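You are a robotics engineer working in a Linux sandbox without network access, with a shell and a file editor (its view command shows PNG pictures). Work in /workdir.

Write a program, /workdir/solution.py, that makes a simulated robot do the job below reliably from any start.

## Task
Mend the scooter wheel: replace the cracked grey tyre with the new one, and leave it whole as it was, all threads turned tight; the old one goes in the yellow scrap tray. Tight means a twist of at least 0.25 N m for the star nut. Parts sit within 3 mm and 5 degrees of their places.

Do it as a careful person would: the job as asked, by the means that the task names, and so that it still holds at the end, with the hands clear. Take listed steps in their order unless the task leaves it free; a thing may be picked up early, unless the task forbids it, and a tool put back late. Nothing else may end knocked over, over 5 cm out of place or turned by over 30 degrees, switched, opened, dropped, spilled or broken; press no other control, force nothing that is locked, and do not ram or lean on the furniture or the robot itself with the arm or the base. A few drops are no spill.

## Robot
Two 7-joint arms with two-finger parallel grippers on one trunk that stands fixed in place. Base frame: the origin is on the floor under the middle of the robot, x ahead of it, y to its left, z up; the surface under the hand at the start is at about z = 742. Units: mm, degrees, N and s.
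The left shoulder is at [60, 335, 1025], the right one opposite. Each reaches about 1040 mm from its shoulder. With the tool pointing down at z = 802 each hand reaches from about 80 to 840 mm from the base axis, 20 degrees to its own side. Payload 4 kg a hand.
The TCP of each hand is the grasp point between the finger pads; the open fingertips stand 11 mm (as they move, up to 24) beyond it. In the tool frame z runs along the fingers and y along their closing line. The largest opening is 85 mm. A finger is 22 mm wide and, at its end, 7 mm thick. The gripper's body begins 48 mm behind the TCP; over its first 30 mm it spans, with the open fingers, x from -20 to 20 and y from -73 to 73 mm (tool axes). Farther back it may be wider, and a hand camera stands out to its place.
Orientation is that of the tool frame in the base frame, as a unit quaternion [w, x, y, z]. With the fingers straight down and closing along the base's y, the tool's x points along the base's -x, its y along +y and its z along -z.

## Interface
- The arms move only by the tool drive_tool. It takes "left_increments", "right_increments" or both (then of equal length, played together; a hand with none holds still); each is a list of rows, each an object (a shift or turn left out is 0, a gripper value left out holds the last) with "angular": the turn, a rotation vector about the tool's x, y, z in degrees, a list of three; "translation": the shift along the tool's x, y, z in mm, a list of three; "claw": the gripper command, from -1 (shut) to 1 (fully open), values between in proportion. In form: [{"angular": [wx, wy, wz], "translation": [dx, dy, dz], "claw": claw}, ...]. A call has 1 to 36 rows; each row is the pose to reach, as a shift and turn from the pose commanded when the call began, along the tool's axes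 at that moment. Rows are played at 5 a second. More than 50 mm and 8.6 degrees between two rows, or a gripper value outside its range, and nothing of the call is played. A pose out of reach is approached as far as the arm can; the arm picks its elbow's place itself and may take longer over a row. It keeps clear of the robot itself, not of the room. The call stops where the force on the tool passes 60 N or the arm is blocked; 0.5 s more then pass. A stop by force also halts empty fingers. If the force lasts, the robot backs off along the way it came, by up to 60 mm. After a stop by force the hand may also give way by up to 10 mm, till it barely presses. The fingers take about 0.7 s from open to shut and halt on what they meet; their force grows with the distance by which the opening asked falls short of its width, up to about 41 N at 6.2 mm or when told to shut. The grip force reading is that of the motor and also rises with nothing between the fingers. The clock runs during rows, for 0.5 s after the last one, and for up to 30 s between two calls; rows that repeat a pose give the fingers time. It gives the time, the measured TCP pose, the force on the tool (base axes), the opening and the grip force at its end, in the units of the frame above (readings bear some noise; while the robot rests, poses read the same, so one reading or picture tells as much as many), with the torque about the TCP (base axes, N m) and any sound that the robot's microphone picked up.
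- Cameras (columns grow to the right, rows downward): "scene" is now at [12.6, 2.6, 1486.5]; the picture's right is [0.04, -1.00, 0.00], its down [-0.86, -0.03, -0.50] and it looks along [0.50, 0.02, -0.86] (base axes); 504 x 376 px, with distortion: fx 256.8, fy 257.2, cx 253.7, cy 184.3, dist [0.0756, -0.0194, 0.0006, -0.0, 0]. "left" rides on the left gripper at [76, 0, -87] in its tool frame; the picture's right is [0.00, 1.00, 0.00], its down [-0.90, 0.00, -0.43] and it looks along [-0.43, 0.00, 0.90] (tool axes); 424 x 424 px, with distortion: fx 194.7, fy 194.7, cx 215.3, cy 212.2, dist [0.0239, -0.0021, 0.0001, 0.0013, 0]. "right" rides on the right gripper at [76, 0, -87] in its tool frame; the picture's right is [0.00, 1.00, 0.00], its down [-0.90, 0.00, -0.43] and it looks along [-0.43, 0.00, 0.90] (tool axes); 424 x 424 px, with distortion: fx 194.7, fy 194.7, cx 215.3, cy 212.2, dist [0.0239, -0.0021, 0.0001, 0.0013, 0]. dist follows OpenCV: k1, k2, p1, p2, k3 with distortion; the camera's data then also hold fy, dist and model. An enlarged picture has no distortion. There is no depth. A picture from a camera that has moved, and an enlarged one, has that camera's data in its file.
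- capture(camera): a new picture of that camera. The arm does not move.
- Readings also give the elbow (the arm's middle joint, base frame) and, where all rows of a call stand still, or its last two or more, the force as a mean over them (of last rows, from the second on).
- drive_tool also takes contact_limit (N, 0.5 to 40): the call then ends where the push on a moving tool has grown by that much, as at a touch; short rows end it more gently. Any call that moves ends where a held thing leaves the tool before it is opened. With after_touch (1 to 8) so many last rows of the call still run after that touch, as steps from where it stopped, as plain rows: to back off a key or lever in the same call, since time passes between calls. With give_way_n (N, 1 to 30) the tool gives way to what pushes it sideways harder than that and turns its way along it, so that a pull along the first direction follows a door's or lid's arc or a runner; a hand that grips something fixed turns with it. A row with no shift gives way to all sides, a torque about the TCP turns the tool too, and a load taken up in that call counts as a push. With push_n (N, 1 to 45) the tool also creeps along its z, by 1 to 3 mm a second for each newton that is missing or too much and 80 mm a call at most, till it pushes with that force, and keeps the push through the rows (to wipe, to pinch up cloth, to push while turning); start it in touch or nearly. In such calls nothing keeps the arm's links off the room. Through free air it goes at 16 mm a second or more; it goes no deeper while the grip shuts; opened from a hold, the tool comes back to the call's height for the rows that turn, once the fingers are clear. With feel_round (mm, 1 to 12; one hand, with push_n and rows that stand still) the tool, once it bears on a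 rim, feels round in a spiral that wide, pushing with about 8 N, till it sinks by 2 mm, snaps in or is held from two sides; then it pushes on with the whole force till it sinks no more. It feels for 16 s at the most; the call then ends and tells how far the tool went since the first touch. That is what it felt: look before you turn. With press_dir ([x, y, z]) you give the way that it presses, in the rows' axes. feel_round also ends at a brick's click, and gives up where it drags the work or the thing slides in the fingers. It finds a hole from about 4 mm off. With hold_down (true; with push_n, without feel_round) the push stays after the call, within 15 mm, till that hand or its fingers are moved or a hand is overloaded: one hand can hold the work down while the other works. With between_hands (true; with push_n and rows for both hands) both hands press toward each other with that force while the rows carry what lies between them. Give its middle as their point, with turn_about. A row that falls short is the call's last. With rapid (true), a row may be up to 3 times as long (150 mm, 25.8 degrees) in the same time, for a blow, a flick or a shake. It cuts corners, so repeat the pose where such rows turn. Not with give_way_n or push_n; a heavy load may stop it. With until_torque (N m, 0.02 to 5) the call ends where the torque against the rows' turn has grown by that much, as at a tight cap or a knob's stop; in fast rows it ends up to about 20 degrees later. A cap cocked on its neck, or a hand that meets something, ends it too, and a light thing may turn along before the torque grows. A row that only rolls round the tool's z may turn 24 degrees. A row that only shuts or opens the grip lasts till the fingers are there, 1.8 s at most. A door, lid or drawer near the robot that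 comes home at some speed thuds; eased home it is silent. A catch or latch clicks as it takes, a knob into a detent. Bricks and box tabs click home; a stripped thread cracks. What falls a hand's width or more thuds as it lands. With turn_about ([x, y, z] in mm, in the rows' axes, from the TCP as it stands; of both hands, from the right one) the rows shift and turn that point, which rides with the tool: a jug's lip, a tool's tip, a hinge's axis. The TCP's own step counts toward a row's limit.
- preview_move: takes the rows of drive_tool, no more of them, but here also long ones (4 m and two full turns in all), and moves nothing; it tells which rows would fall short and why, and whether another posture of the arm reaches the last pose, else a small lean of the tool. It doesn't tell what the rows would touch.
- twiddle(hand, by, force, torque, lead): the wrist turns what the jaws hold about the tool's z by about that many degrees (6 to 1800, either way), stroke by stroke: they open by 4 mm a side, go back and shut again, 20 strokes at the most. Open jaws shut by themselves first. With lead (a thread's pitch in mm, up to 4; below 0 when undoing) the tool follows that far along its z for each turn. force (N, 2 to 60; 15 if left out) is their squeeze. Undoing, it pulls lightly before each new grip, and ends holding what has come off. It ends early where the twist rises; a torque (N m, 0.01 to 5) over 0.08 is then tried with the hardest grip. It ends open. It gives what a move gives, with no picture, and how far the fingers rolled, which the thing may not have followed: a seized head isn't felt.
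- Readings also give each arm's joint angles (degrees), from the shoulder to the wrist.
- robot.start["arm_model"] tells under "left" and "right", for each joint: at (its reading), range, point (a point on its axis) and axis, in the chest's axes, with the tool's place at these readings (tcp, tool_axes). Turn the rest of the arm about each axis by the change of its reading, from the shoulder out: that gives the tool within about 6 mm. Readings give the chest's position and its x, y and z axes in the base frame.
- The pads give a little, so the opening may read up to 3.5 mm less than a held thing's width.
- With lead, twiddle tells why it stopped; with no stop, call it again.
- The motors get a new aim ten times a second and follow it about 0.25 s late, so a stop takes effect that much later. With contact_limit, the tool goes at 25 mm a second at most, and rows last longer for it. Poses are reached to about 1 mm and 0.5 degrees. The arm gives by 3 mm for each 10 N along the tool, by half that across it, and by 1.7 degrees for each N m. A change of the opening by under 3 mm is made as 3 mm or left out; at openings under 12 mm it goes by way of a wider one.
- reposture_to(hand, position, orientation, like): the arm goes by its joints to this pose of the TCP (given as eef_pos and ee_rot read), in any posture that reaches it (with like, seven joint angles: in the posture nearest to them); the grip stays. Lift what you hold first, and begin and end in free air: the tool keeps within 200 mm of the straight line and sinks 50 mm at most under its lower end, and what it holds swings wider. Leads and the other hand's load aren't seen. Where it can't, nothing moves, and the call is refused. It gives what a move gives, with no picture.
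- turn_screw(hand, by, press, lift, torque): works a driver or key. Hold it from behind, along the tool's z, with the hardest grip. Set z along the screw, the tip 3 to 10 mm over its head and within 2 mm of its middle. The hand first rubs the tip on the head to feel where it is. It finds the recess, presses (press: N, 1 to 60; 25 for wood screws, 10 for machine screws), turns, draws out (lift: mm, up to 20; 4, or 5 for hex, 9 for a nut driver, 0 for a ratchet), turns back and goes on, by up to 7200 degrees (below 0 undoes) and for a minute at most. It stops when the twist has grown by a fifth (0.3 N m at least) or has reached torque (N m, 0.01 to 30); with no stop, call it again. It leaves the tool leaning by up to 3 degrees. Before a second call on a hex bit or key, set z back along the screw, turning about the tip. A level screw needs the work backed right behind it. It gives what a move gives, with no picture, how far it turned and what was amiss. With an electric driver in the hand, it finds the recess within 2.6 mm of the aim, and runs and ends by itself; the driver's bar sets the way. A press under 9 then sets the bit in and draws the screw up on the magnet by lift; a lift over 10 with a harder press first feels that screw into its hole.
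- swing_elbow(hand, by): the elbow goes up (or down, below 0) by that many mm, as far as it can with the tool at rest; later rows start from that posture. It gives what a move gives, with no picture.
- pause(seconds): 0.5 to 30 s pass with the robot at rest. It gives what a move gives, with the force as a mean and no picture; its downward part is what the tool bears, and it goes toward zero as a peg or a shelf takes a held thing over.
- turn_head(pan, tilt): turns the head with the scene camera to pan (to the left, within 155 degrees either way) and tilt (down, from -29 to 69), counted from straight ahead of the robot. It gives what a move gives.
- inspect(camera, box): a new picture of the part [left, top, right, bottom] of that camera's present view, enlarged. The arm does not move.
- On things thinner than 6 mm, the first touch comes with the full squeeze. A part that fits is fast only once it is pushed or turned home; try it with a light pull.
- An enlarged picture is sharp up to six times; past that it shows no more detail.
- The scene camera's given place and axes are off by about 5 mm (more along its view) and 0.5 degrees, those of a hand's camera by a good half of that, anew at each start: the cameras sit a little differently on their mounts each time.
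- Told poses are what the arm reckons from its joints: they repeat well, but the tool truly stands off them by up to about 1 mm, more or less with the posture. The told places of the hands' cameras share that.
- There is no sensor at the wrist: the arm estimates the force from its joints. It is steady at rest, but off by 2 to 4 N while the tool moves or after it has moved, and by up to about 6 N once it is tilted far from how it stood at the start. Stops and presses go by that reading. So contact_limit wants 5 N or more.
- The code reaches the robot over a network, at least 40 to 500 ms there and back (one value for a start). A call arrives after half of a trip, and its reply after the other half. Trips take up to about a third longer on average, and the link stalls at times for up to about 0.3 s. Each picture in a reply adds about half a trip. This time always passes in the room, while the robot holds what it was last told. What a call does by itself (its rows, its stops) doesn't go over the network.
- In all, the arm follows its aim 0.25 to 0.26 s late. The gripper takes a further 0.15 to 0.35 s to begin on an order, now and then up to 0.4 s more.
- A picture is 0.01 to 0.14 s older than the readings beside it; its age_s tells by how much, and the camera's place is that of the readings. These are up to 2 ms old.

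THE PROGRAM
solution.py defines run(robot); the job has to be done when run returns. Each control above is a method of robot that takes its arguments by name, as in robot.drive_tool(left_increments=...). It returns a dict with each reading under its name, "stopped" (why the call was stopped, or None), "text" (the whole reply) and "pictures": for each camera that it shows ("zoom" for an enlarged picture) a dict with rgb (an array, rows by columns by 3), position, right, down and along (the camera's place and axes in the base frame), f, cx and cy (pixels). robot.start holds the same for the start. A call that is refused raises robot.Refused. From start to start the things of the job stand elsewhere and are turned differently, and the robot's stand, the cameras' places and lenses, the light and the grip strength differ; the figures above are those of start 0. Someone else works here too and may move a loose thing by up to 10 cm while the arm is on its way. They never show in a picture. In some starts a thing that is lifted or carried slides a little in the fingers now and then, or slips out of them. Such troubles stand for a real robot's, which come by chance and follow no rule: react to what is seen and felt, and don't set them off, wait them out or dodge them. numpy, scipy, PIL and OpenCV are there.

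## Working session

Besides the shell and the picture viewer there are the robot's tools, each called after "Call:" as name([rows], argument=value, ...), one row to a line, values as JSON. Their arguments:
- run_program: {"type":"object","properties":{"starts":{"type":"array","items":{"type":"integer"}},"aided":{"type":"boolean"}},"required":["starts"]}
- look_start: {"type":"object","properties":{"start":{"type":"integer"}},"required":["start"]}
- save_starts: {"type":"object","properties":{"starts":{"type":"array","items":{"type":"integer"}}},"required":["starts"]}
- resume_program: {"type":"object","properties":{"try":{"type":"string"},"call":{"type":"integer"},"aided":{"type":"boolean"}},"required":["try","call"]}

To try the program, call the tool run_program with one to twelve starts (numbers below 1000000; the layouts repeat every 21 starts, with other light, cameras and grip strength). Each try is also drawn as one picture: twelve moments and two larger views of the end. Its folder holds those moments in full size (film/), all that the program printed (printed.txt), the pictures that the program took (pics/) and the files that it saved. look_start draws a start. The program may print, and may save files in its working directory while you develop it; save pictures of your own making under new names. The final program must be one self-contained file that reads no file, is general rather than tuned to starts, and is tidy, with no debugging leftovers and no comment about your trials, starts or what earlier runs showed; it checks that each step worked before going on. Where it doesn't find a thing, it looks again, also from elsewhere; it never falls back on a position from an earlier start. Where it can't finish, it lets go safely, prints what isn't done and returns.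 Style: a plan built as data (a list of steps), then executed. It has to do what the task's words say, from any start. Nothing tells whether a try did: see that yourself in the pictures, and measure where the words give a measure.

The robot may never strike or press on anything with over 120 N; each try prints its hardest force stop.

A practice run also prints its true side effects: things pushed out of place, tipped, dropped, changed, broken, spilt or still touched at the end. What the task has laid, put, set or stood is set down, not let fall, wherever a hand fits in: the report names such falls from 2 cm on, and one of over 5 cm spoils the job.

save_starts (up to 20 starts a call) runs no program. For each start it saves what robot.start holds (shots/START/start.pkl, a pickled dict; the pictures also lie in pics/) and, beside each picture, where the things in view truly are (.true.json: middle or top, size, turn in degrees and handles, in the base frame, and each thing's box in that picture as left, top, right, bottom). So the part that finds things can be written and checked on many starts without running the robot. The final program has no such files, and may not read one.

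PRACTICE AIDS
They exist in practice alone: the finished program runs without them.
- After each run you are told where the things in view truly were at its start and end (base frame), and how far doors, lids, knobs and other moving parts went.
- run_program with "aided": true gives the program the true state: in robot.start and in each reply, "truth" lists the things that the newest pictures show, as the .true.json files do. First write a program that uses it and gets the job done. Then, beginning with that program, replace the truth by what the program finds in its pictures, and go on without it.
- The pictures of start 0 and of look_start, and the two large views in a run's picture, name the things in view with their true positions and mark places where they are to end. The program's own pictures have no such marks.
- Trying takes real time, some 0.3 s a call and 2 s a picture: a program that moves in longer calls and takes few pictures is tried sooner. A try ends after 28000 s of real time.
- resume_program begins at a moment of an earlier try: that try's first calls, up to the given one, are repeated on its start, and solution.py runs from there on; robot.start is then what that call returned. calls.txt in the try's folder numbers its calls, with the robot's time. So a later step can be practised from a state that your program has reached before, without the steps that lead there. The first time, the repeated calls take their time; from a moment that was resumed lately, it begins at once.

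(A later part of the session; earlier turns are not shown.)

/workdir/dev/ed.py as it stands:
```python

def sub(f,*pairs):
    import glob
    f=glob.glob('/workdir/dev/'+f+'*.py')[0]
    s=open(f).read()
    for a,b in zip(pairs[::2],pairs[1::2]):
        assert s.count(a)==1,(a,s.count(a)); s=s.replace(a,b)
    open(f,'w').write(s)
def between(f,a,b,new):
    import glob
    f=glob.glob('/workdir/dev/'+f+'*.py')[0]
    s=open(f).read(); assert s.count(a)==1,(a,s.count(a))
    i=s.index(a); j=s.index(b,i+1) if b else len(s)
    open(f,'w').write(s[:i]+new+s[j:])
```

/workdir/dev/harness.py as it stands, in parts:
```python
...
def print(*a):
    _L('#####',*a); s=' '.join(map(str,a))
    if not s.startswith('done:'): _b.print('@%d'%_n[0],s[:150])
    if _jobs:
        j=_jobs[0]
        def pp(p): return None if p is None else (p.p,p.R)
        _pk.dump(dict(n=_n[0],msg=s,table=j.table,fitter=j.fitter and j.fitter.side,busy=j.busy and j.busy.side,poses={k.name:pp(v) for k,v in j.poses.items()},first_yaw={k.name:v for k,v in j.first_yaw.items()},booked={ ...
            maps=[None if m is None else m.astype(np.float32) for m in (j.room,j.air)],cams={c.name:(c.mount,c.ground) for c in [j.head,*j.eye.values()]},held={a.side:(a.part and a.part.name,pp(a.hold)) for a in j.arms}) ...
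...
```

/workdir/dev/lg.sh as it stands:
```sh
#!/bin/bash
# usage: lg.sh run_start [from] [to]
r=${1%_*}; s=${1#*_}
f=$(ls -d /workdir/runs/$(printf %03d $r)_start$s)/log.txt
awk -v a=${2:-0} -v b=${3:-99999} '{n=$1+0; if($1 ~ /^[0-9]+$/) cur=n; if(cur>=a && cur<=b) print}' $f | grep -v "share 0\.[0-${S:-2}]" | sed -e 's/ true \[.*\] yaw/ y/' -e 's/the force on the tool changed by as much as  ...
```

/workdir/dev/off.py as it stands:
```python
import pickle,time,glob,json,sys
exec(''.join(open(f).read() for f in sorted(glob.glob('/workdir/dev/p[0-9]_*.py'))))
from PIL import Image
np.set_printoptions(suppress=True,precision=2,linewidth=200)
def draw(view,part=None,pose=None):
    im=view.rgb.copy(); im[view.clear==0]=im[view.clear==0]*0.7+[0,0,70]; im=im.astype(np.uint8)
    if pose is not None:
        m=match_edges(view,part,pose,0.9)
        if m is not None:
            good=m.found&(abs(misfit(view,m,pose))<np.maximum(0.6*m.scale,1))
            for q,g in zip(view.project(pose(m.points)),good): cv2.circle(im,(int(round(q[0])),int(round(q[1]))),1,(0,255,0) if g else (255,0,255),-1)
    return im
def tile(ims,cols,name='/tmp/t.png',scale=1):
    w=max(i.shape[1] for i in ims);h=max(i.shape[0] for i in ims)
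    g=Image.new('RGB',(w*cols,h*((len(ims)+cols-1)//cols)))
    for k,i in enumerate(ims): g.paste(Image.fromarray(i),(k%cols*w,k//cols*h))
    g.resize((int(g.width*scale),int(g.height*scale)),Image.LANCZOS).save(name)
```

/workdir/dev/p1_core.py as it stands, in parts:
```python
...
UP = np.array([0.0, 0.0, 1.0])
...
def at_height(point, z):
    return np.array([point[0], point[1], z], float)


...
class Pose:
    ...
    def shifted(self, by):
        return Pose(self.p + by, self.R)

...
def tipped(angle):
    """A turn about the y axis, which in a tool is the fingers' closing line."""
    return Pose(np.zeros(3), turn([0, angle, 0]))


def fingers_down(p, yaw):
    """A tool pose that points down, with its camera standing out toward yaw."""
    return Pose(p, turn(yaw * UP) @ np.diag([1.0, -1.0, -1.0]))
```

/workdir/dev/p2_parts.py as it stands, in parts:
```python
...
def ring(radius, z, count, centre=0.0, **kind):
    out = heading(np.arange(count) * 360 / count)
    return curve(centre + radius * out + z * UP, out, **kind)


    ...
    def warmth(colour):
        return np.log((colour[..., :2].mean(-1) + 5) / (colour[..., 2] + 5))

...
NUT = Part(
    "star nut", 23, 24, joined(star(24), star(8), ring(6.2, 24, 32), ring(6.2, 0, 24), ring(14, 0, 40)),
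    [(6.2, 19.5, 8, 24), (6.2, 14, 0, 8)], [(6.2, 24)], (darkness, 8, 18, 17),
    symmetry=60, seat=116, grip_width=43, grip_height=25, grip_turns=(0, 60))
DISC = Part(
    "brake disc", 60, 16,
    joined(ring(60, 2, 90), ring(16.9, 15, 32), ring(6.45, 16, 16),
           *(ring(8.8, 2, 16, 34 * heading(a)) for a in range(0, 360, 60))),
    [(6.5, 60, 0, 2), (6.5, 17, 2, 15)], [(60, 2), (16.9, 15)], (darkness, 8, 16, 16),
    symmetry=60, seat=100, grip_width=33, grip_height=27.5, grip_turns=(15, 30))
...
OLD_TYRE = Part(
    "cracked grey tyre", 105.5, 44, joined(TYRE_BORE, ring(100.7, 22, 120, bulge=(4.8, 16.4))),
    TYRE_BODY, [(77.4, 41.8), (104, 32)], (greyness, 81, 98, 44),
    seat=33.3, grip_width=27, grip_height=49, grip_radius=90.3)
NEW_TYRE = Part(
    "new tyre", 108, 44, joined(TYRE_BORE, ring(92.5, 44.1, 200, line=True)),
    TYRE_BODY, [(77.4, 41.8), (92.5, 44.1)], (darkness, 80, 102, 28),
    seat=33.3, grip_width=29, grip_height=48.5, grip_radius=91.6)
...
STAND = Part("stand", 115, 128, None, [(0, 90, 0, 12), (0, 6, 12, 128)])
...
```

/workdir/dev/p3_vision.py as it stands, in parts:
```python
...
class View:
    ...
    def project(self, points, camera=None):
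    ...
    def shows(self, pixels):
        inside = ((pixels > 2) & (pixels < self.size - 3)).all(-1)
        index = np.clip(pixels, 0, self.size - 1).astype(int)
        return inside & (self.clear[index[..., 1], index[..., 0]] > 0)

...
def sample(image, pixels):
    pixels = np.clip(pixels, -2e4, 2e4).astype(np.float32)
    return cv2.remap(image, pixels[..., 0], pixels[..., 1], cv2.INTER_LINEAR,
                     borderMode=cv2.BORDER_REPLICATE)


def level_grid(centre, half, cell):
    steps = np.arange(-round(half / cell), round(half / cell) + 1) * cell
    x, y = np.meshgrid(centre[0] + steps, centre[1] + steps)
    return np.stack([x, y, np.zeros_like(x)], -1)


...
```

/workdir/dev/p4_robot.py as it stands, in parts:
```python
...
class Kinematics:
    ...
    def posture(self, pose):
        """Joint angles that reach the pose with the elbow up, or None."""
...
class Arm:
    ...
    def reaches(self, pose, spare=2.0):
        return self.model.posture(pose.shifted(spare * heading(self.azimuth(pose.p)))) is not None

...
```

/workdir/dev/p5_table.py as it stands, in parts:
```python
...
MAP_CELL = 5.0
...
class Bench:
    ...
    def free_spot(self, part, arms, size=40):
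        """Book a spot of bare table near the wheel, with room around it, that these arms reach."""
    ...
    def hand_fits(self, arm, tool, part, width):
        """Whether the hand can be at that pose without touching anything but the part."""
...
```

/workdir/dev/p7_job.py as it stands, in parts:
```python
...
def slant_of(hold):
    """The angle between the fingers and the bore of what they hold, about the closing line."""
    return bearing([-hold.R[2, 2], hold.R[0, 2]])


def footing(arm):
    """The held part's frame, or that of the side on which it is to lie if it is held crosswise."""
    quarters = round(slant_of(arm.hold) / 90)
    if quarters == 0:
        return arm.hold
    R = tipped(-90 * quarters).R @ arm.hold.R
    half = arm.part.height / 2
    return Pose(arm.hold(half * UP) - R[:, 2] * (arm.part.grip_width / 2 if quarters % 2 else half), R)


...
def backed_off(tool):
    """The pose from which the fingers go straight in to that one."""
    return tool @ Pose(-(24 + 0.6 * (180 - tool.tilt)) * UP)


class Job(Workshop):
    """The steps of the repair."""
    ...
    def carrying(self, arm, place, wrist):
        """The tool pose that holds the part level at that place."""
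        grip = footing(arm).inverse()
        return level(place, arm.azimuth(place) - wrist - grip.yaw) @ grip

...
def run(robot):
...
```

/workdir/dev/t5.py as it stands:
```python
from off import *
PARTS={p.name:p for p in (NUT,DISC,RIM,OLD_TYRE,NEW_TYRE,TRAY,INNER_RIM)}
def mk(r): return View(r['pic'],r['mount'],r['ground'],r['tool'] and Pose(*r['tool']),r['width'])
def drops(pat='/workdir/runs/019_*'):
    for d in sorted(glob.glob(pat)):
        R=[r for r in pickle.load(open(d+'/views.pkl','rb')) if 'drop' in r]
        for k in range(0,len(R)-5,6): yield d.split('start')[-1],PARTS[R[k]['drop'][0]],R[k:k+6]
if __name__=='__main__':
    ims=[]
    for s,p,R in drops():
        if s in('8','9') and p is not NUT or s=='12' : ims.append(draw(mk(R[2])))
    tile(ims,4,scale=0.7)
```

```bash
cd /workdir/dev && W=330 S=4 ./lg.sh 22_24 364 374 | grep -v "tilt 17[0-9]"; echo; W=150 S=4 ./lg.sh 22_24 66 88; echo; W=150 S=4 ./lg.sh 22_11 48 64
```

```text
364 t862 slide_on/lower/sink l [627.1 205.9 820.9] yaw -102.5 tilt 0.9 F [-3.2 0.9 1.6] Tz 0.07 w 30.1 g 31.0 J347 95 77 48
365 t864 slide_on/let_go/fingers l [627.0 206.2 820.9] yaw -102.5 tilt 1.0 F [-0.3 0.3 0.2] Tz 0.07 w 43.6 g 0.1 J347 95 77 48
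366 t865 slide_on/let_go/move l [627.2 205.1 848.5] yaw -102.5 tilt 0.4 F [0.1 -0.9 -0.5] Tz 0.07 w 43.6 g 0.1 J347 94 75 49
367 t867 locate/hover/travel l [717.0 186.0 910.0] yaw -102.1 tilt 0.3 F [0.1 0.8 -2.3] Tz -0.07 w 43.6 g 0.1 J347 96 37 70
368 t869 shift/locate/fingers l [717.0 186.1 910.1] yaw -102.1 tilt 0.3 F [0.0 0.8 -2.3] Tz -0.06 w 84.8 g 0.1 J347 96 37 70
    369 shift/locate/glance new tyre [717.42 184.87 772.12] yaw -57.8 tilt 0.3 share 0.84 ERR [ 0.5 -0.  -1.9] y 143.0 tilt 0
##### done: fit the new tyre
370 t872 locate/hover/travel l [561.1 52.6 842.7] yaw -44.3 tilt 0.3 F [-0.4 0.3 -0.5] Tz 0.06 w 84.8 g 0.1 J347 90 77 -28 left hand out of reach approached as far as the arm can: row 10 (row 10: joint 1 at its end (1 is at the shoulder); short by 20.0 mm and 5.0 degrees)
371 t872 locate/hover/travel l [552.4 46.8 839.0] yaw -41.8 tilt 0.5 F [-1.3 -0.4 0.1] Tz 0.12 w 84.8 g 0.1 J347 91 79 -32 left hand out of reach approached as far as the arm can: row 1 (row 1: joint 1 at its end (1 is at the shoulder); short by 12.0 mm and 3.0 degrees)
372 t873 locate/hover/travel l [551.6 47.0 839.0] yaw -40.7 tilt 0.5 F [-0.8 -0.7 -0.3] Tz 0.15 w 84.8 g 0.1 J347 91 79 -34 left hand out of reach approached as far as the arm can: row 1 (row 1: joint 1 at its end (1 is at the shoulder); short by 16.0 mm and 4.0 degrees)
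##### trouble (refit the outer rim half): the left hand fell short of [529.  25. 829.]
373 t874 recover/let_go/fingers l [551.7 46.9 839.1] yaw -40.7 tilt 0.5 F [-0.8 -0.7 -0.2] Tz 0.15 w 84.8 g 0.1 J347 91 79 -34
374 t876 recover/let_go/move l [553.0 48.4 869.4] yaw -40.7 tilt 0.5 F [0.1 0.7 -0.5] Tz 0.08 w 84.8 g 0.0 J347 94 77 -31

    66 locate/hunt/rummage star nut [687.49 182.35 863.59] yaw 99.2 tilt 90.0 share 0.92 ERR [-0.4 -0.5  0.6] y 99.0 tilt 90
    66 locate/hunt/rummage star nut [687.5  182.34 863.6 ] yaw -80.8 tilt 90.1 share 0.92 ERR [-0.4 -0.6  0.6] y 99.0 tilt 90
    66 locate/hunt/rummage star nut [685.65 182.38 861.5 ] yaw 99.0 tilt 85.0 share 0.75 ERR [-2.2 -0.5 -0.5] y 99.0 tilt 90
    66 locate/hunt/rummage star nut [687.36 182.36 863.39] yaw 99.2 tilt 89.6 share 0.92 ERR [-0.5 -0.6  0.5] y 99.0 tilt 90
    66 locate/hunt/rummage star nut [686.8  182.59 862.6 ] yaw 98.3 tilt 88.3 share 0.92 ERR [-1.1 -0.2 -0. ] y 99.0 tilt 90
    66 locate/hunt/rummage star nut [687.47 182.35 863.58] yaw 99.1 tilt 90.0 share 0.92 ERR [-0.4 -0.6  0.6] y 99.0 tilt 90
    66 locate/hunt/rummage star nut [687.27 182.4  863.28] yaw 99.0 tilt 89.4 share 0.94 ERR [-0.6 -0.5  0.4] y 99.0 tilt 90
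    66 locate/hunt/rummage star nut [687.49 182.34 863.61] yaw 99.2 tilt 90.1 share 0.92 ERR [-0.4 -0.6  0.6] y 99.0 tilt 90
    66 locate/hunt/rummage star nut [655.82 177.32 863.61] yaw 98.8 tilt 90.2 share 0.74 ERR [-8.3 -1.8  0.6] y 99.0 tilt 90
    66 locate/hunt/rummage star nut [655.82 177.32 863.6 ] yaw -81.2 tilt 90.2 share 0.73 ERR [-8.3 -1.8  0.6] y 99.0 tilt 90
    66 locate/hunt/rummage star nut [654.2  177.39 864.43] yaw 99.1 tilt 94.9 share 0.64 ERR [-10.   -1.7   0.4] y 99.0 tilt 90
    66 locate/hunt/rummage star nut [655.79 177.34 863.61] yaw 99.2 tilt 90.3 share 0.74 ERR [-8.4 -1.8  0.5] y 99.0 tilt 90
    66 locate/hunt/rummage star nut [655.66 177.39 863.68] yaw 99.1 tilt 90.7 share 0.74 ERR [-8.5 -1.7  0.5] y 99.0 tilt 90
    66 locate/hunt/rummage star nut [655.82 177.34 863.59] yaw 99.2 tilt 90.2 share 0.74 ERR [-8.3 -1.7  0.5] y 99.0 tilt 90
    66 locate/hunt/rummage star nut [655.79 177.34 863.62] yaw 99.2 tilt 90.3 share 0.75 ERR [-8.4 -1.7  0.6] y 99.0 tilt 90
    66 locate/hunt/rummage star nut [655.82 177.33 863.6 ] yaw 98.8 tilt 90.2 share 0.73 ERR [-8.3 -1.8  0.6] y 99.0 tilt 90
    66 shift/locate/hunt star nut [687.49 182.35 863.59] yaw 99.2 tilt 90.0 share 0.92 ERR [-0.4 -0.5  0.6] y 99.0 tilt 90
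67 t358 take/straddle/fingers l [671.0 180.1 930.3] yaw 96.0 tilt 0.4 F [0.4 0.5 -0.5] Tz 0.05 w 69.1 g 0.0 J347 14 52 -104
68 t364 take/straddle/travel l [619.3 159.9 903.8] yaw -9.7 tilt 53.9 F [1.0 -1.2 -1.2] Tz 0.35 w 69.1 g 0.0 J347 58 113 -100
    69 take/straddle/glance star nut [688.05 183.19 861.73] yaw 98.7 tilt 89.9 share 0.96 ERR [ 0.2  0.3 -1.2] y 99.0 tilt 90
    69 take/straddle/glance star nut [656.24 178.13 862.14] yaw 98.5 tilt 90.2 share 0.71 ERR [-7.9 -1.  -0.9] y 99.0 tilt 90
70 t368 take/straddle/sink l [660.7 176.8 868.4] yaw -9.5 tilt 53.2 F [-0.9 -1.2 -2.1] Tz 0.0 w 69.7 g 0.5 J347 60 110 -100
    71 take/straddle/glance star nut [687.66 183.07 861.65] yaw 102.6 tilt 91.5 share 0.95 ERR [-0.2 -0.  -1.7] y 100.0 tilt 92
    71 take/straddle/glance star nut [656.19 177.48 860.98] yaw 102.9 tilt 88.2 share 0.67 ERR [-8.  -1.5 -1.7] y 100.0 tilt 92
72 t369 take/straddle/sink l [661.0 176.4 868.1] yaw -9.2 tilt 54.7 F [-1.7 -0.6 -2.4] Tz -0.09 w 69.1 g 0.4 J347 60 109 -101
73 t370 shift/take/fingers l [661.2 177.3 868.2] yaw -9.1 tilt 55.0 F [0.3 -0.1 -2.8] Tz 0.08 w 41.9 g 30.9 J347 60 109 -101
74 t372 shift/take l [661.6 176.6 883.0] yaw -9.1 tilt 55.0 F [0.9 -1.3 -2.8] Tz 0.22 w 41.9 g 29.9 J347 59 109 -100
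    75 take/check_hold/glance star nut [686.88 183.42 876.01] yaw 106.6 tilt 93.7 share 0.96 ERR [ 0.1  0.3 -1.8] y 100.0 tilt 94
    75 take/check_hold/glance star nut [655.23 177.8  874.46] yaw 106.5 tilt 86.4 share 0.62 ERR [-8.  -1.1 -1.8] y 100.0 tilt 94
##### trouble (take off the star nut): the left hand cannot reach [402. 315. 785.]
76 t378 recover/travel l [409.8 157.5 777.2] yaw -26.5 tilt 40.2 F [-0.6 0.1 0.0] Tz -0.1 w 41.6 g 29.8 J347 -12 74 -7
77 t380 recover/sink l [410.0 157.6 766.4] yaw -26.5 tilt 40.2 F [-0.5 -0.3 2.1] Tz -0.16 w 41.6 g 29.6 J347 -12 74 -7 stopped in row 7: TOUCH
78 t381 recover/let_go/fingers l [410.0 157.6 766.4] yaw -26.5 tilt 40.2 F [-0.3 -0.3 1.8] Tz -0.16 w 54.7 g 0.2 J347 -12 74 -7
79 t383 recover/let_go/move l [427.2 149.4 788.9] yaw -26.4 tilt 40.1 F [-0.8 0.2 -1.1] Tz -0.06 w 54.7 g 0.1 J347 -12 69 -7
80 t385 locate/hover/travel l [402.6 161.1 807.3] yaw -26.7 tilt 0.3 F [-0.2 0.4 -0.4] Tz 0.07 w 54.7 g 0.0 J347 -13 117 -12
81 t386 shift/locate/fingers l [402.5 161.2 807.3] yaw -26.7 tilt 0.3 F [-0.2 0.4 -0.4] Tz 0.05 w 85.1 g 0.0 J347 -13 117 -12
    82 shift/locate/glance star nut [398.34 163.43 739.42] yaw 21.0 tilt 0.0 share 0.96 ERR [-0.7 -0.6 -1.6] y 81.0 tilt 0
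    82 shift/locate/glance star nut [398.4  163.46 771.42] yaw 21.1 tilt 179.8 share 0.66 ERR [-0.6 -0.6  6.4] y 81.0 tilt 0
##### done: take off the star nut
83 t390 locate/hover/travel l [717.2 185.9 911.1] yaw -12.5 tilt 0.0 F [0.3 1.0 0.0] Tz 0.05 w 85.1 g 0.1 J347 -9 35 -3
    84 shift/locate/glance brake disc [717.97 185.41 840.36] yaw 37.8 tilt 0.1 share 0.95 ERR [-0.  -0.6 -0.6] y -82.0 tilt 0
85 t392 take/straddle/fingers l [717.2 185.8 910.7] yaw -12.5 tilt 0.0 F [0.1 1.0 -0.1] Tz 0.06 w 59.2 g 0.0 J347 -9 36 -3
86 t393 take/straddle/travel l [717.5 185.1 891.8] yaw -6.9 tilt 0.1 F [-0.7 0.0 -0.7] Tz 0.0 w 59.2 g 0.0 J347 -8 38 -8
    87 take/straddle/glance brake disc [717.83 185.27 840.26] yaw 37.7 tilt 0.1 share 0.94 ERR [-0.2 -0.7 -0.7] y -82.0 tilt 0
88 t395 take/straddle/sink l [717.8 185.5 867.8] yaw -7.5 tilt 0.0 F [0.0 0.0 0.0] Tz 0.14 w 59.2 g 0.1 J347 -8 40 -8

    48 locate/scan/find star nut [702.87 413.21 728.6 ] yaw 44.3 tilt 0.2 share 0.76 
    48 locate/scan/find star nut [702.87 413.21 728.6 ] yaw 44.3 tilt 0.2 share 0.76 
    48 locate/scan/find star nut [702.95 413.32 760.46] yaw 44.3 tilt 179.8 share 0.97 
    48 locate/scan/find star nut [702.95 413.32 760.45] yaw 44.3 tilt 179.8 share 0.97 
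49 t317 take/straddle/fingers l [637.8 375.5 911.9] yaw 124.5 tilt 0.0 F [1.4 -0.6 -1.1] Tz -0.14 w 69.2 g 0.1 J347 26 69 -107
50 t324 take/straddle/travel l [679.4 448.5 850.6] yaw -28.2 tilt 42.3 F [-0.4 -1.1 0.3] Tz -0.02 w 69.2 g 0.1 J347 -31 54 67
51 t327 take/straddle/travel l [689.3 463.4 794.9] yaw -75.7 tilt 52.3 F [1.2 -0.2 0.5] Tz 0.05 w 69.2 g 0.1 J347 -41 44 109
    52 take/straddle/glance star nut [702.9  412.58 760.53] yaw 164.2 tilt 179.7 share 0.96 
    52 take/straddle/glance star nut [702.8  412.65 728.53] yaw 164.2 tilt 0.2 share 0.80 
53 t331 take/straddle/sink l [700.6 421.0 760.9] yaw -75.7 tilt 51.9 F [2.1 0.4 1.1] Tz -0.13 w 69.2 g 0.0 J347 -41 48 109
    54 take/straddle/glance star nut [702.79 412.41 760.7 ] yaw 164.2 tilt 179.8 share 0.96 
    54 take/straddle/glance star nut [702.72 412.52 728.73] yaw 164.2 tilt 0.3 share 0.79 
55 t332 take/straddle/sink l [700.6 421.7 762.4] yaw -75.2 tilt 51.9 F [2.3 -1.2 -0.1] Tz -0.06 w 69.2 g 0.0 J347 -41 47 109
56 t334 shift/take/fingers l [700.6 421.8 762.3] yaw -75.2 tilt 51.9 F [2.3 -1.1 0.0] Tz -0.06 w 41.6 g 38.3 J347 -41 47 109
57 t335 shift/take l [700.5 421.8 777.7] yaw -75.1 tilt 51.8 F [1.6 0.0 -0.4] Tz -0.31 w 41.6 g 38.5 J347 -41 48 108
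    58 take/check_hold/glance star nut [702.56 412.23 775.77] yaw 164.2 tilt 179.9 share 0.94 ERR [-0.5 -0.8 -1.2] y 104.0 tilt 180
    58 take/check_hold/glance star nut [702.47 412.28 743.82] yaw 164.2 tilt 0.3 share 0.72 ERR [-0.5 -0.7 -9.2] y 104.0 tilt 180
##### trouble (take off the star nut): no room to turn the star nut over
59 t338 recover/sink l [701.1 421.9 762.3] yaw -75.1 tilt 51.8 F [1.9 -0.9 1.7] Tz -0.1 w 41.6 g 38.5 J347 -41 47 109 stopped in row 8: TOUCH
60 t340 recover/let_go/fingers l [701.1 421.9 762.2] yaw -75.1 tilt 51.8 F [2.0 -0.8 1.4] Tz -0.11 w 54.5 g 0.1 J347 -41 47 109
61 t341 recover/let_go/move l [694.7 444.9 781.0] yaw -75.0 tilt 51.9 F [1.1 -0.7 0.7] Tz -0.01 w 54.5 g 0.1 J347 -41 45 108
62 t347 locate/hover/travel l [703.2 412.5 880.6] yaw 7.2 tilt 0.3 F [0.4 0.1 -0.9] Tz -0.29 w 54.5 g 0.1 J347 4 50 2
63 t348 shift/locate/fingers l [703.2 412.4 880.7] yaw 7.2 tilt 0.5 F [1.1 -0.1 -0.2] Tz -0.04 w 85.1 g 0.1 J347 4 50 1
    64 shift/locate/glance star nut [703.09 413.16 760.48] yaw 164.2 tilt 179.8 share 0.87 ERR [ 0.1 -0.8 -1.5] y 104.0 tilt 180
    64 shift/locate/glance star nut [702.97 413.21 728.42] yaw 164.2 tilt 0.2 share 0.79 ERR [ 0.  -0.8 -9.6] y 104.0 tilt 180
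```

```bash
cd /workdir/dev && W=170 S=4 ./lg.sh 22_22 39 137 | awk '!/rummage/ || !seen[$1 substr($5,1,3) substr($6,1,3)]++' | grep -v "hover/travel" | cut -c1-150 | head -70
```

```text
39 t298 put_aside/set_down/travel r [642.0 -254.1 873.8] yaw 140.6 tilt 0.7 F [-0.6 0.3 -0.4] Tz 0.04 w 51.2 g 0.1 J347 -18 69 123
##### trouble (take off the star nut): DROP star nut at 130: left the tool
41 t301 recover/let_go/fingers r [642.5 -254.3 873.6] yaw 140.6 tilt 0.6 F [-0.8 -0.6 0.6] Tz 0.1 w 64.3 g 0.2 J347 -18 69 123
42 t302 recover/let_go/move r [642.3 -253.2 904.2] yaw 140.6 tilt 0.6 F [0.4 0.3 -0.3] Tz 0.09 w 64.3 g 0.0 J347 -19 66 123
44 t306 shift/locate/fingers r [641.8 -254.9 920.4] yaw 127.2 tilt 0.2 F [-0.2 -0.2 -0.5] Tz 0.06 w 85.1 g 0.1 J347 -16 65 112
    53 locate/hunt/rummage star nut [ 708.06 -341.08  767.52] yaw -96.4 tilt 64.6 share 0.53 
    51 locate/hunt/rummage star nut [ 708.59 -344.06  765.1 ] yaw -100.0 tilt 64.6 share 0.55 
    51 locate/hunt/rummage star nut [ 707.94 -342.78  767.15] yaw -121.1 tilt 66.6 share 0.52 
    53 locate/hunt/rummage star nut [ 707.94 -342.78  767.15] yaw -121.1 tilt 66.6 share 0.61 
    53 locate/hunt/rummage star nut [ 705.18 -370.51  779.53] yaw -103.4 tilt 116.0 share 0.57 
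    53 locate/hunt/rummage star nut [ 702.23 -372.3   779.24] yaw -103.6 tilt 116.5 share 0.57 
    53 locate/hunt/rummage star nut [ 703.29 -370.72  782.6 ] yaw -114.6 tilt 114.5 share 0.56 
    51 locate/hunt/rummage star nut [ 762.47 -350.64  751.73] yaw 178.8 tilt 70.9 share 0.52 
    51 locate/hunt/rummage star nut [ 737.07 -373.58  764.73] yaw 162.3 tilt 112.5 share 0.53 
    51 locate/hunt/rummage star nut [ 741.97 -378.08  756.54] yaw 169.2 tilt 110.5 share 0.53 
    51 locate/hunt/rummage star nut [ 738.84 -375.61  760.46] yaw 166.3 tilt 111.7 share 0.51 
    51 locate/hunt/rummage star nut [ 740.87 -374.91  763.2 ] yaw 161.3 tilt 109.9 share 0.50 
    51 locate/hunt/rummage star nut [ 753.65 -379.33  762.94] yaw 178.2 tilt 110.1 share 0.67 
    53 locate/hunt/rummage star nut [ 587.53 -359.57  763.52] yaw -161.6 tilt 109.9 share 0.50 
    51 locate/hunt/rummage star nut [ 588.3  -357.48  764.53] yaw -166.9 tilt 116.0 share 0.55 
    53 locate/hunt/rummage star nut [ 588.74 -359.37  767.57] yaw -174.3 tilt 109.0 share 0.60 
    51 locate/hunt/rummage star nut [ 646.18 -365.14  761.9 ] yaw 164.0 tilt 117.5 share 0.53 
    51 locate/hunt/rummage star nut [ 644.2  -364.53  762.48] yaw -148.6 tilt 119.6 share 0.68 
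    51 locate/hunt/rummage star nut [ 648.24 -364.94  762.  ] yaw -144.8 tilt 119.7 share 0.63 
    53 locate/hunt/rummage star nut [ 648.24 -364.94  762.  ] yaw -144.8 tilt 119.7 share 0.50 
    51 locate/hunt/rummage star nut [ 642.13 -366.45  759.28] yaw 159.5 tilt 120.5 share 0.61 
    55 locate/hunt/rummage star nut [ 629.79 -130.25  773.83] yaw -93.5 tilt 93.1 share 0.52 ERR [184.8 320.4   6.2] y -23.0 tilt 90
68 t367 face/withdraw/travel r [439.8 -342.8 1004.9] yaw -1.9 tilt 0.2 F [0.5 -0.1 -0.1] Tz -0.06 w 85.1 g 0.1 J347 26 101 7
69 t370 face/withdraw/move r [260.4 -569.2 1076.7] yaw -50.2 tilt 0.1 F [-0.6 0.0 -0.7] Tz 0.03 w 85.1 g 0.0 J347 47 102 -0
    73 locate/hunt/rummage star nut [ 430.74 -452.46  764.82] yaw -0.1 tilt 162.6 share 0.51 
    75 locate/hunt/rummage star nut [ 526.6  -369.48  745.03] yaw 87.7 tilt 83.6 share 0.75 
    73 locate/hunt/rummage star nut [ 524.67 -374.83  746.97] yaw 106.3 tilt 66.9 share 0.51 
    77 locate/hunt/rummage star nut [ 524.67 -374.83  746.97] yaw 106.3 tilt 66.9 share 0.54 ERR [102.7  74.1 -15.3] y -23.0 tilt 90
    77 locate/hunt/rummage star nut [ 523.28 -373.05  748.57] yaw 99.6 tilt 72.4 share 0.52 ERR [101.7  75.7 -14.8] y -23.0 tilt 90
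    75 locate/hunt/rummage star nut [ 551.73 -380.86  758.63] yaw 92.2 tilt 97.9 share 0.74 
    77 locate/hunt/rummage star nut [ 540.8  -572.9   760.91] yaw -48.4 tilt 114.9 share 0.50 ERR [  96.9 -122.   -11.1] y -23.0 tilt 90
    75 locate/hunt/rummage star nut [ 305.85 -409.19  857.2 ] yaw 90.3 tilt 40.6 share 0.53 
    77 locate/hunt/rummage star nut [ 310.71 -408.66  859.64] yaw 95.5 tilt 45.9 share 0.57 ERR [-130.9   41.4  101. ] y -23.0 tilt 90
    83 locate/hunt/rummage star nut [ 569.02 -380.75  763.49] yaw 85.4 tilt 88.6 share 0.51 ERR [124.1  70.3  -3.2] y -23.0 tilt 90
    83 locate/hunt/rummage star nut [ 568.25 -377.58  752.78] yaw 82.5 tilt 96.3 share 0.55 ERR [123.4  73.7 -15.5] y -23.0 tilt 90
    79 locate/hunt/rummage star nut [ 569.3  -377.52  762.67] yaw 83.4 tilt 88.9 share 0.51 
    79 shift/locate/hunt star nut [ 569.3  -377.52  762.67] yaw 83.4 tilt 88.9 share 0.51 
    83 shift/locate/hunt star nut [ 569.3  -377.52  762.67] yaw 83.4 tilt 88.9 share 0.51 ERR [124.4  73.9  -4.1] y -23.0 tilt 90
    91 locate/hunt/rummage star nut [ 432.15 -450.21  746.17] yaw -62.6 tilt 13.5 share 0.50 
    91 locate/hunt/rummage star nut [ 550.07 -380.84  766.43] yaw -72.8 tilt 117.3 share 0.70 
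    91 locate/hunt/rummage star nut [ 552.09 -385.15  760.87] yaw -58.5 tilt 117.7 share 0.65 
    91 locate/hunt/rummage star nut [ 551.61 -387.09  761.74] yaw -59.6 tilt 117.4 share 0.65 
    91 locate/hunt/rummage star nut [ 521.73 -378.53  752.14] yaw -72.7 tilt 63.8 share 0.50 
    95 locate/hunt/rummage star nut [ 521.73 -378.53  752.14] yaw -72.7 tilt 63.8 share 0.53 ERR [99.5 70.5 -9.6] y -23.0 tilt 90
    93 locate/hunt/rummage star nut [ 521.62 -383.51  750.57] yaw -61.4 tilt 66.2 share 0.52 
    95 locate/hunt/rummage star nut [ 523.82 -383.4   746.72] yaw -58.9 tilt 62.4 share 0.50 ERR [101.4  65.7 -14.7] y -23.0 tilt 90
    95 locate/hunt/rummage star nut [ 519.44 -508.63  750.12] yaw -141.0 tilt 61.5 share 0.80 ERR [ 96.9 -59.9 -11.2] y -23.0 tilt 90
    91 locate/hunt/rummage star nut [ 517.33 -500.66  753.55] yaw -134.6 tilt 61.4 share 0.65 
    95 locate/hunt/rummage star nut [ 517.33 -500.66  753.55] yaw -134.6 tilt 61.4 share 0.50 ERR [ 94.8 -51.8  -7.7] y -23.0 tilt 90
    95 locate/hunt/rummage star nut [ 520.79 -504.05  748.5 ] yaw -131.5 tilt 60.7 share 0.82 ERR [ 98.2 -55.2 -12.6] y -23.0 tilt 90
    95 locate/hunt/rummage star nut [ 548.79 -503.44  765.25] yaw -131.0 tilt 120.1 share 0.80 ERR [105.5 -52.3  -7.8] y -23.0 tilt 90
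    95 locate/hunt/rummage star nut [ 545.78 -504.26  770.38] yaw -136.9 tilt 121.8 share 0.76 ERR [102.7 -53.1  -2.9] y -23.0 tilt 90
    91 locate/hunt/rummage star nut [ 510.52 -573.22  752.36] yaw -65.6 tilt 60.3 share 0.57 
    95 locate/hunt/rummage star nut [ 510.52 -573.22  752.36] yaw -65.6 tilt 60.3 share 0.69 ERR [  87.8 -124.7   -8.7] y -23.0 tilt 90
    91 locate/hunt/rummage star nut [ 538.99 -583.13  764.85] yaw -61.0 tilt 118.1 share 0.59 
    95 locate/hunt/rummage star nut [ 538.99 -583.13  764.85] yaw -61.0 tilt 118.1 share 0.69 ERR [  95.5 -132.    -7.8] y -23.0 tilt 90
    91 locate/hunt/rummage star nut [ 537.37 -576.96  769.64] yaw -62.0 tilt 120.2 share 0.62 
    95 locate/hunt/rummage star nut [ 537.37 -576.96  769.64] yaw -62.0 tilt 120.2 share 0.65 ERR [  94.1 -125.5   -3.4] y -23.0 tilt 90
    95 locate/hunt/rummage star nut [ 539.42 -583.68  763.68] yaw -61.6 tilt 117.0 share 0.64 ERR [  95.7 -133.    -8.8] y -23.0 tilt 90
    91 locate/hunt/rummage star nut [ 306.52 -393.72  863.64] yaw 86.8 tilt 47.5 share 0.67 
    91 locate/hunt/rummage star nut [ 308.01 -394.88  865.25] yaw 91.6 tilt 47.6 share 0.67 
    91 locate/hunt/rummage star nut [ 307.37 -391.17  864.57] yaw 79.9 tilt 47.6 share 0.65 
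    91 locate/hunt/rummage star nut [ 305.64 -397.57  862.65] yaw 86.9 tilt 47.6 share 0.63 
    91 locate/hunt/rummage star nut [ 283.27 -394.15  885.68] yaw 87.4 tilt 132.5 share 0.55 
    91 locate/hunt/rummage star nut [ 284.77 -395.17  887.28] yaw 92.5 tilt 132.5 share 0.53 
```

```bash
cd /workdir/dev && cat > t10.py <<'E'
from t5 import *
for d in sorted(glob.glob('/workdir/runs/0[12]*/views.pkl')):
    if d.split('/')[-2]<'017': continue
    A=[r for r in pickle.load(open(d,'rb')) if r['cam']!='scene' and r['ground'] is not None]
    out=[]
    for part,pts in ((NUT,ring(13,24,24).points),(OLD_TYRE,ring(90,44,48).points),(NEW_TYRE,ring(84,44,48).points),(DISC,ring(50,2,24).points)):
        C=[]
        for r in A:
            fs=[f for f in r['fits'] if f[0]==part.name and f[3]>0.88 and f[2][2,2]>0.9]
            if not fs: continue
            V=mk(r); px=V.project(Pose(*fs[0][1:3])(pts))[None]; c=sample(V.rgb,px)[V.shows(px)]
            if len(c)>5: C.append(np.median(c,0)/r['ground'])
            if len(C)>5: break
        if C: C=np.array(C); b=C[:,:2].mean(1); out.append('%s %.2f-%.2f w%.2f'%(part.name[:5],b.min(),b.max(),np.log(C[:,2]/b).min()))
    print(d.split('/')[-2],A[0]['ground'].round(),' | '.join(out))
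E
python t10.py
```

```text
017_start1 [171. 144. 100.] star  0.22-0.39 w0.30 | crack 0.40-0.61 w0.25 | new t 0.22-0.30 w0.31 | brake 1.02-1.35 w0.34
017_start19 [129. 108.  82.] star  0.21-0.46 w0.32 | crack 0.57-0.66 w0.23 | new t 0.26-0.35 w0.34 | brake 1.33-1.56 w0.39
017_start2 [121. 104.  79.] star  0.32-0.50 w0.18 | crack 0.60-0.66 w0.16 | new t 0.25-0.41 w0.19 | brake 1.19-1.62 w0.28
017_start3 [110. 101.  80.] star  0.29-0.56 w0.24 | crack 0.56-0.76 w0.20 | new t 0.26-0.38 w0.22 | brake 1.40-1.81 w0.27
017_start4 [171. 144. 102.] star  0.27-0.56 w0.45 | brake 1.11-1.50 w0.45
017_start5 [132. 129.  93.] star  0.37-0.49 w0.35 | crack 0.50-0.65 w0.27 | new t 0.27-0.32 w0.34 | brake 1.12-1.45 w0.35
018_start4 [151. 128.  89.] star  0.26-0.57 w0.44 | crack 0.44-0.59 w0.33 | new t 0.22-0.31 w0.44 | brake 1.05-1.62 w0.48
018_start6 [139. 117.  97.] star  0.25-0.33 w0.35 | crack 0.49-0.51 w0.27 | new t 0.19-0.23 w0.33 | brake 0.89-1.18 w0.36
018_start7 [160. 136. 103.] star  0.19-0.34 w0.29 | crack 0.65-0.66 w0.25 | new t 0.24-0.30 w0.26 | brake 1.13-1.25 w0.31
019_start10 [152. 136.  96.] star  0.25-0.45 w0.34 | brake 1.09-1.16 w0.37
019_start12 [157. 142.  82.] star  0.23-0.36 w0.51 | crack 0.50-0.50 w0.50 | new t 0.22-0.27 w0.48 | brake 1.00-1.11 w0.57
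019_start13 [135. 103.  66.] star  0.23-0.45 w0.26 | brake 1.13-1.27 w0.33
019_start21 [108. 106.  73.] star  0.21-0.43 w0.31 | brake 1.13-1.18 w0.34
019_start8 [172. 145.  97.] star  0.34-0.38 w0.48 | brake 0.96-1.11 w0.46
019_start9 [130. 121.  81.] star  0.23-0.37 w0.31 | crack 0.56-0.56 w0.27 | new t 0.23-0.36 w0.44 | brake 1.19-1.30 w0.39
020_start0 [148. 121.  93.] star  0.27-0.45 w0.23 | crack 0.57-0.71 w0.16 | new t 0.28-0.39 w0.21 | brake 0.98-1.35 w0.26
020_start3 [124. 114.  90.] star  0.25-0.47 w0.24 | crack 0.51-0.63 w0.16 | new t 0.21-0.35 w0.24 | brake 0.88-1.47 w0.20
021_start11 [180. 167. 116.] star  0.27-0.27 w0.43
021_start14 [190. 167. 112.] star  0.19-0.30 w0.14 | crack 0.47-0.54 w0.15 | new t 0.31-0.36 w0.42 | brake 0.96-1.27 w0.28
021_start15 [176. 148. 114.] star  0.22-0.35 w0.37 | crack 0.56-0.67 w0.34 | new t 0.30-0.40 w0.41 | brake 0.95-1.14 w0.42
021_start16 [111.  93.  74.] star  0.22-0.41 w0.33 | crack 0.60-0.81 w0.25 | new t 0.32-0.47 w0.32 | brake 1.02-1.28 w0.33
021_start17 [119. 114.  69.] star  0.26-0.39 w0.49 | crack 0.46-0.66 w0.47 | new t 0.28-0.41 w0.49 | brake 1.34-1.62 w0.51
021_start18 [134. 125.  91.] star  0.17-0.31 w0.29 | crack 0.45-0.55 w0.26 | new t 0.25-0.31 w0.35 | brake 0.92-1.04 w0.34
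022_start11 [179. 166. 116.] star  0.24-0.35 w0.36
022_start22 [150. 124.  79.] star  0.24-0.37 w0.41
022_start24 [124. 104.  74.] star  0.25-0.42 w0.34 | crack 0.53-0.82 w0.35 | new t 0.25-0.37 w0.33 | brake 1.19-1.52 w0.37
022_start32 [182. 153.  80.] star  0.15-0.28 w0.44 | crack 0.39-0.67 w0.48 | new t 0.19-0.30 w0.57 | brake 0.86-1.04 w0.59
```

```bash
cd /workdir/dev && cat >> t5.py <<'E'
PARTS[STAND.name]=STAND
def load(run,n):
    r,s=run.split('_'); d='/workdir/runs/%03d_start%s'%(int(r),s)
    class Rb: start=pickle.load(open('/workdir/shots/0/start.pkl','rb'))
    j=Job(Rb); f=[f for f in sorted(glob.glob(d+'/state_*')) if int(f[-8:-4])<=n][-1]; s=pickle.load(open(f,'rb')); arms={a.side:a for a in j.arms}
    j.table=s['table']; j.fitter=arms.get(s['fitter']); j.busy=arms.get(s['busy'])
    j.poses={PARTS[k]:Pose(*v) for k,v in s['poses'].items()}; j.booked={PARTS[k]:v for k,v in s['booked'].items()}; j.room,j.air=s['maps']; j.grid=level_grid(j.axle,700,MAP_CELL)
    for k,(p,h) in s['held'].items(): arms[k].part=PARTS.get(p); arms[k].hold=h and Pose(*h)
    return j
E
cat > t11.py <<'E'
from t5 import *
j=load('22_11',58); arm=j.fitter; part=NUT
print(arm.model.limits, slant_of(arm.hold))
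place=j.free_spot(part,[arm],size=100); print(place,j.booked.values())
for wrist in (90, -90, 120, -120, 60, -60, 145, -145, 30, -30, 0):
    tool = j.carrying(arm, place, wrist)
    poses = [tool, fingers_down(tool.p, tool.yaw) @ tipped(52 * np.sign(-tool.R[2, 0]))]
    print(wrist,[(round(180-p.tilt),j.hand_fits(arm, p.shifted(2 * UP), part, 70),arm.model.posture(backed_off(p))) for p in poses])
for r in range(300,700,50):
    p=at_height(arm.model.shoulder+[r,0,0],770)
    print(r,[''.join('#' if arm.reaches(backed_off(fingers_down(p,-w)@tipped(a))) and arm.reaches(fingers_down(p+60*UP,-w)@tipped(a)) else '.' for w in range(-150,151,15)) for a in (52,-38)])
tile([np.dstack([np.clip(j.room,0,255),np.clip(j.air,0,255),(j.air>30)*100]).astype(np.uint8).transpose(1,0,2)[::-1,::-1]],1,scale=2)
E
python t11.py
```

```text
[[-171.  171.]
 [-122.  122.]
 [-171.  171.]
 [   6.  141.]
 [-171.  171.]
 [-113.  113.]
 [-360.  360.]] -128.15366752959685
[384.34 549.53 736.52] dict_values([array([484.34, 149.53, 736.52]), array([484.34, 369.53, 736.52]), array([384.34, 549.53, 736.52])])
90 [(142, np.False_, None), (52, np.False_, array([ 3.36, 56.95,  0.  , 96.34, 41.61, 70.45, 22.25]))]
-90 [(142, np.False_, None), (52, np.False_, array([-71.75,  56.99,   0.  ,  96.27, -41.41,  70.53, -22.18]))]
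120 [(142, np.False_, None), (52, np.False_, array([ 13.01,  51.5 ,   0.  , 123.79,  69.53,  53.52,   5.6 ]))]
-120 [(142, np.False_, None), (52, np.False_, array([-81.49,  51.51,   0.  , 123.75, -69.19,  53.55,  -5.61]))]
60 [(142, np.False_, None), (52, np.False_, array([-8.48, 65.51,  0.  , 70.39, 26.45, 90.59, 23.16]))]
-60 [(142, np.False_, None), (52, np.False_, array([-59.86,  65.56,   0.  ,  70.31, -26.3 ,  90.67, -23.05]))]
145 [(142, np.False_, None), (52, np.False_, None)]
-145 [(142, np.False_, None), (52, np.False_, None)]
30 [(142, np.False_, None), (52, np.False_, array([-21.16,  73.86,   0.  ,  48.51,  14.08, 107.85,  15.11]))]
-30 [(142, np.False_, None), (52, np.False_, array([-47.15,  73.9 ,   0.  ,  48.44, -13.94, 107.91, -14.97]))]
0 [(142, np.False_, None), (52, np.False_, None)]
300 ['#######.......#######', '..#################..']
350 ['#######.......#######', '..#################..']
400 ['########.....########', '.###################.']
450 ['.#######.....#######.', '#####################']
500 ['..#######...#######..', '#########...#########']
550 ['...###############...', '########.....########']
600 ['...###############...', '######.........######']
650 ['....#############....', '#####...........#####']
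```

```bash
cd /workdir/dev && python - <<'E'
from ed import *
sub('p7','tipped(-90 * quarters)','tipped(90 * quarters)')
E
python t11.py | sed -n 8,19p | cut -c1-200
```

```text
[384.34 549.53 736.52] dict_values([array([484.34, 149.53, 736.52]), array([484.34, 369.53, 736.52]), array([384.34, 549.53, 736.52])])
90 [(38, np.True_, array([ -3.16,  45.17,   0.  , 105.28,  39.18,  57.88,  29.57])), (52, np.True_, array([-69.15,  53.66,   0.  , 100.18, -43.58,  69.33, 157.32]))]
-90 [(38, np.True_, array([-64.86,  45.59,   0.  , 104.14, -37.84,  58.97, -30.74])), (52, np.True_, array([   0.7 ,   53.65,    0.  ,  100.1 ,   43.8 ,   69.29, -157.16]))]
120 [(38, np.True_, array([  2.2 ,  38.7 ,   0.  , 127.48,  68.37,  41.43,  20.35])), (52, np.True_, array([-58.35,  61.39,   0.  ,  76.78, -27.41,  88.15, 157.07]))]
-120 [(38, np.True_, array([-70.61,  38.99,   0.  , 126.31, -65.68,  42.24, -22.68])), (52, np.True_, array([ -10.06,   61.39,    0.  ,   76.73,   27.6 ,   88.12, -156.89]))]
60 [(38, np.True_, array([-12.21,  52.56,   0.  ,  85.17,  23.76,  74.98,  25.3 ])), (52, np.True_, array([-77.15,  48.31,   0.  , 125.57, -72.45,  53.62, 172.6 ]))]
-60 [(38, np.True_, array([-55.65,  52.96,   0.  ,  84.19, -22.82,  75.91, -25.98])), (52, np.True_, array([   8.63,   48.31,    0.  ,  125.47,   72.74,   53.61, -172.46]))]
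145 [(38, np.True_, None), (52, np.True_, array([-48.49,  67.4 ,   0.  ,  60.82, -16.42, 101.45, 163.63]))]
-145 [(38, np.True_, None), (52, np.True_, array([ -19.9 ,   67.4 ,    0.  ,   60.8 ,   16.61,  101.43, -163.44]))]
30 [(38, np.False_, array([-22.76,  58.58,   0.  ,  70.04,  11.97,  87.92,  14.48])), (52, np.True_, None)]
-30 [(38, np.True_, array([-45.03,  58.84,   0.  ,  69.44, -11.09,  88.49, -14.86])), (52, np.True_, None)]
0 [(38, np.False_, array([-33.88,  61.07,   0.  ,  63.96,   0.45,  93.11,  -0.13])), (52, np.True_, None)]
```

View /tmp/t.png

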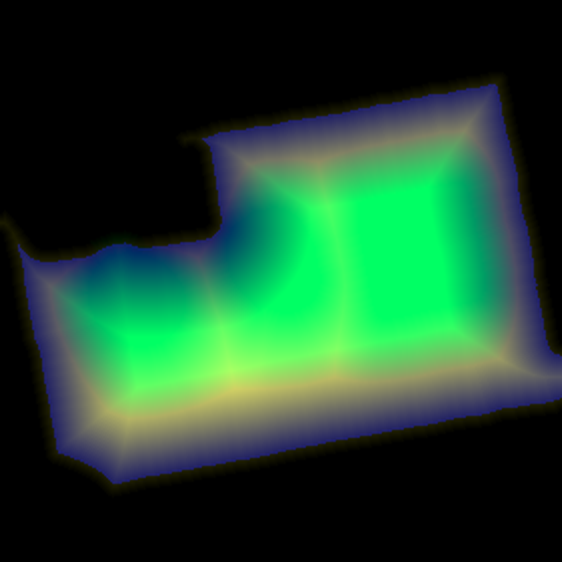

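```bash
cd /workdir/dev && cat > t11.py <<'E'
from t5 import *
j=load('22_11',58); arm=j.fitter; part=NUT
print(j.link.readings['arm_model']['left']['range'])
print(list(range(0,151,15)))
for r in range(350,700,50):
    p=at_height(arm.model.shoulder+[r,0,0],770)
    for a in (52,-38):
        out=[]
        for w in range(0,151,15):
            J=[arm.model.posture(q) for q in (backed_off(fingers_down(p,-w)@tipped(a)),fingers_down(p,-w)@tipped(a))]
            out.append('%4d/%4d/%4d'%tuple(J[0][4:]) if all(x is not None for x in J) else '       -      ')
        print(r,'%3d'%a,' '.join(out))
E
python t11.py
```

```text
[[-175.0, 175.0], [-126.0, 126.0], [-175.0, 175.0], [2.0, 145.0], [-175.0, 175.0], [-117.0, 117.0], [-175.0, 175.0]]
[0, 15, 30, 45, 60, 75, 90, 105, 120, 135, 150]
350  52        -              -              -              -        -67/  52/ 177  -52/  59/ 166  -40/  68/ 161  -32/  76/ 159  -25/  85/ 160  -19/  92/ 163  -12/  98/ 167
350 -38    0/  84/   0    5/  83/   6   11/  80/  12   17/  75/  18   23/  69/  22   30/  62/  25   39/  54/  25   52/  46/  22   70/  40/  14        -              -      
400  52        -              -              -        -92/  52/ 186  -69/  54/ 170  -53/  61/ 160  -42/  71/ 155  -33/  81/ 154  -27/  91/ 155  -20/ 100/ 159  -14/ 108/ 164
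400 -38    0/  92/   0    6/  90/   7   11/  87/  15   17/  81/  21   24/  74/  26   31/  66/  30   39/  57/  31   51/  49/  30   68/  41/  24   93/  36/  11        -      
450  52        -              -              -        -94/  51/ 177  -70/  55/ 163  -54/  64/ 154  -43/  74/ 150  -35/  86/ 149  -28/  98/ 150  -22/ 109/ 154        -      
450 -38    0/ 101/   0    6/ 100/   9   12/  95/  17   18/  89/  24   24/  80/  30   30/  71/  34   39/  61/  37   49/  51/  37   65/  42/  32   89/  35/  22  120/  34/   8
500  52        -              -       -122/  54/ 184  -93/  50/ 169  -70/  56/ 155  -54/  66/ 147  -44/  78/ 144  -36/  91/ 143  -30/ 106/ 144        -              -      
500 -38        -              -         13/ 106/  20   19/  97/  28   24/  87/  35   30/  76/  39   38/  65/  43   48/  54/  43   62/  43/  41   83/  35/  33  114/  30/  19
550  52        -       -151/  56/ 183 -121/  49/ 175  -92/  49/ 160  -69/  57/ 148  -54/  68/ 141  -44/  82/ 137  -38/  98/ 135        -              -              -      
550 -38        -              -              -         20/ 111/  34   25/  96/  40   30/  83/  45   37/  70/  48   46/  57/  50   58/  45/  49   77/  35/  44  106/  27/  31
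600  52    0/ -51/   0 -150/  48/ 177 -119/  45/ 167  -89/  48/ 152  -68/  58/ 140  -53/  71/ 133  -45/  87/ 130  -42/ 111/ 123        -              -              -      
600 -38        -              -              -              -              -         31/  91/  51   36/  75/  54   44/  61/  57   54/  48/  58   70/  35/  55   95/  25/  45
650  52    0/ -43/   0 -148/  41/ 172 -115/  41/ 158  -86/  47/ 143  -65/  59/ 132  -53/  75/ 126  -46/  95/ 120        -              -              -              -      
650 -38        -              -              -              -              -              -         36/  83/  62   42/  66/  64   50/  51/  66   63/  37/  65   83/  25/  60
```

```bash
cd /workdir/dev && python - <<'E'
from ed import *
between('p2','def darkness(rgb, ground):','@dataclass','''def warmth(rgb):
    return np.log((rgb[..., :2].mean(-1) + 5) / (rgb[..., 2] + 5))


def greyness(rgb, ground):
    return np.clip((warmth(ground) - warmth(rgb)) / 0.15, 0, 1)


def darkness(rgb, ground):
    dark = np.clip((0.7 - rgb[..., :2].sum(-1) / ground[:2].sum()) / 0.3, 0, 1)
    return dark * np.clip(1 + (warmth(ground) - warmth(rgb)) / 0.25, 0, 1)


''')
E
cat > t12.py <<'E'
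from t5 import *
ims=[]
for run,ns in (('022_start22',(51,71,77,95)),('022_start32',(424,437,93,89))):
    A=pickle.load(open(f'/workdir/runs/{run}/views.pkl','rb'))
    V=[mk(min(A,key=lambda r:abs(r['n']-n))) for n in ns]
    ims+=[draw(v)[:,:424] for v in V]+[(np.dstack([darkness(v.rgb,v.ground)*v.clear]*3)*255).astype(np.uint8)[:,:424] for v in V]
tile(ims,4,scale=0.7)
E
python t12.py
```

```text
(no output)
```

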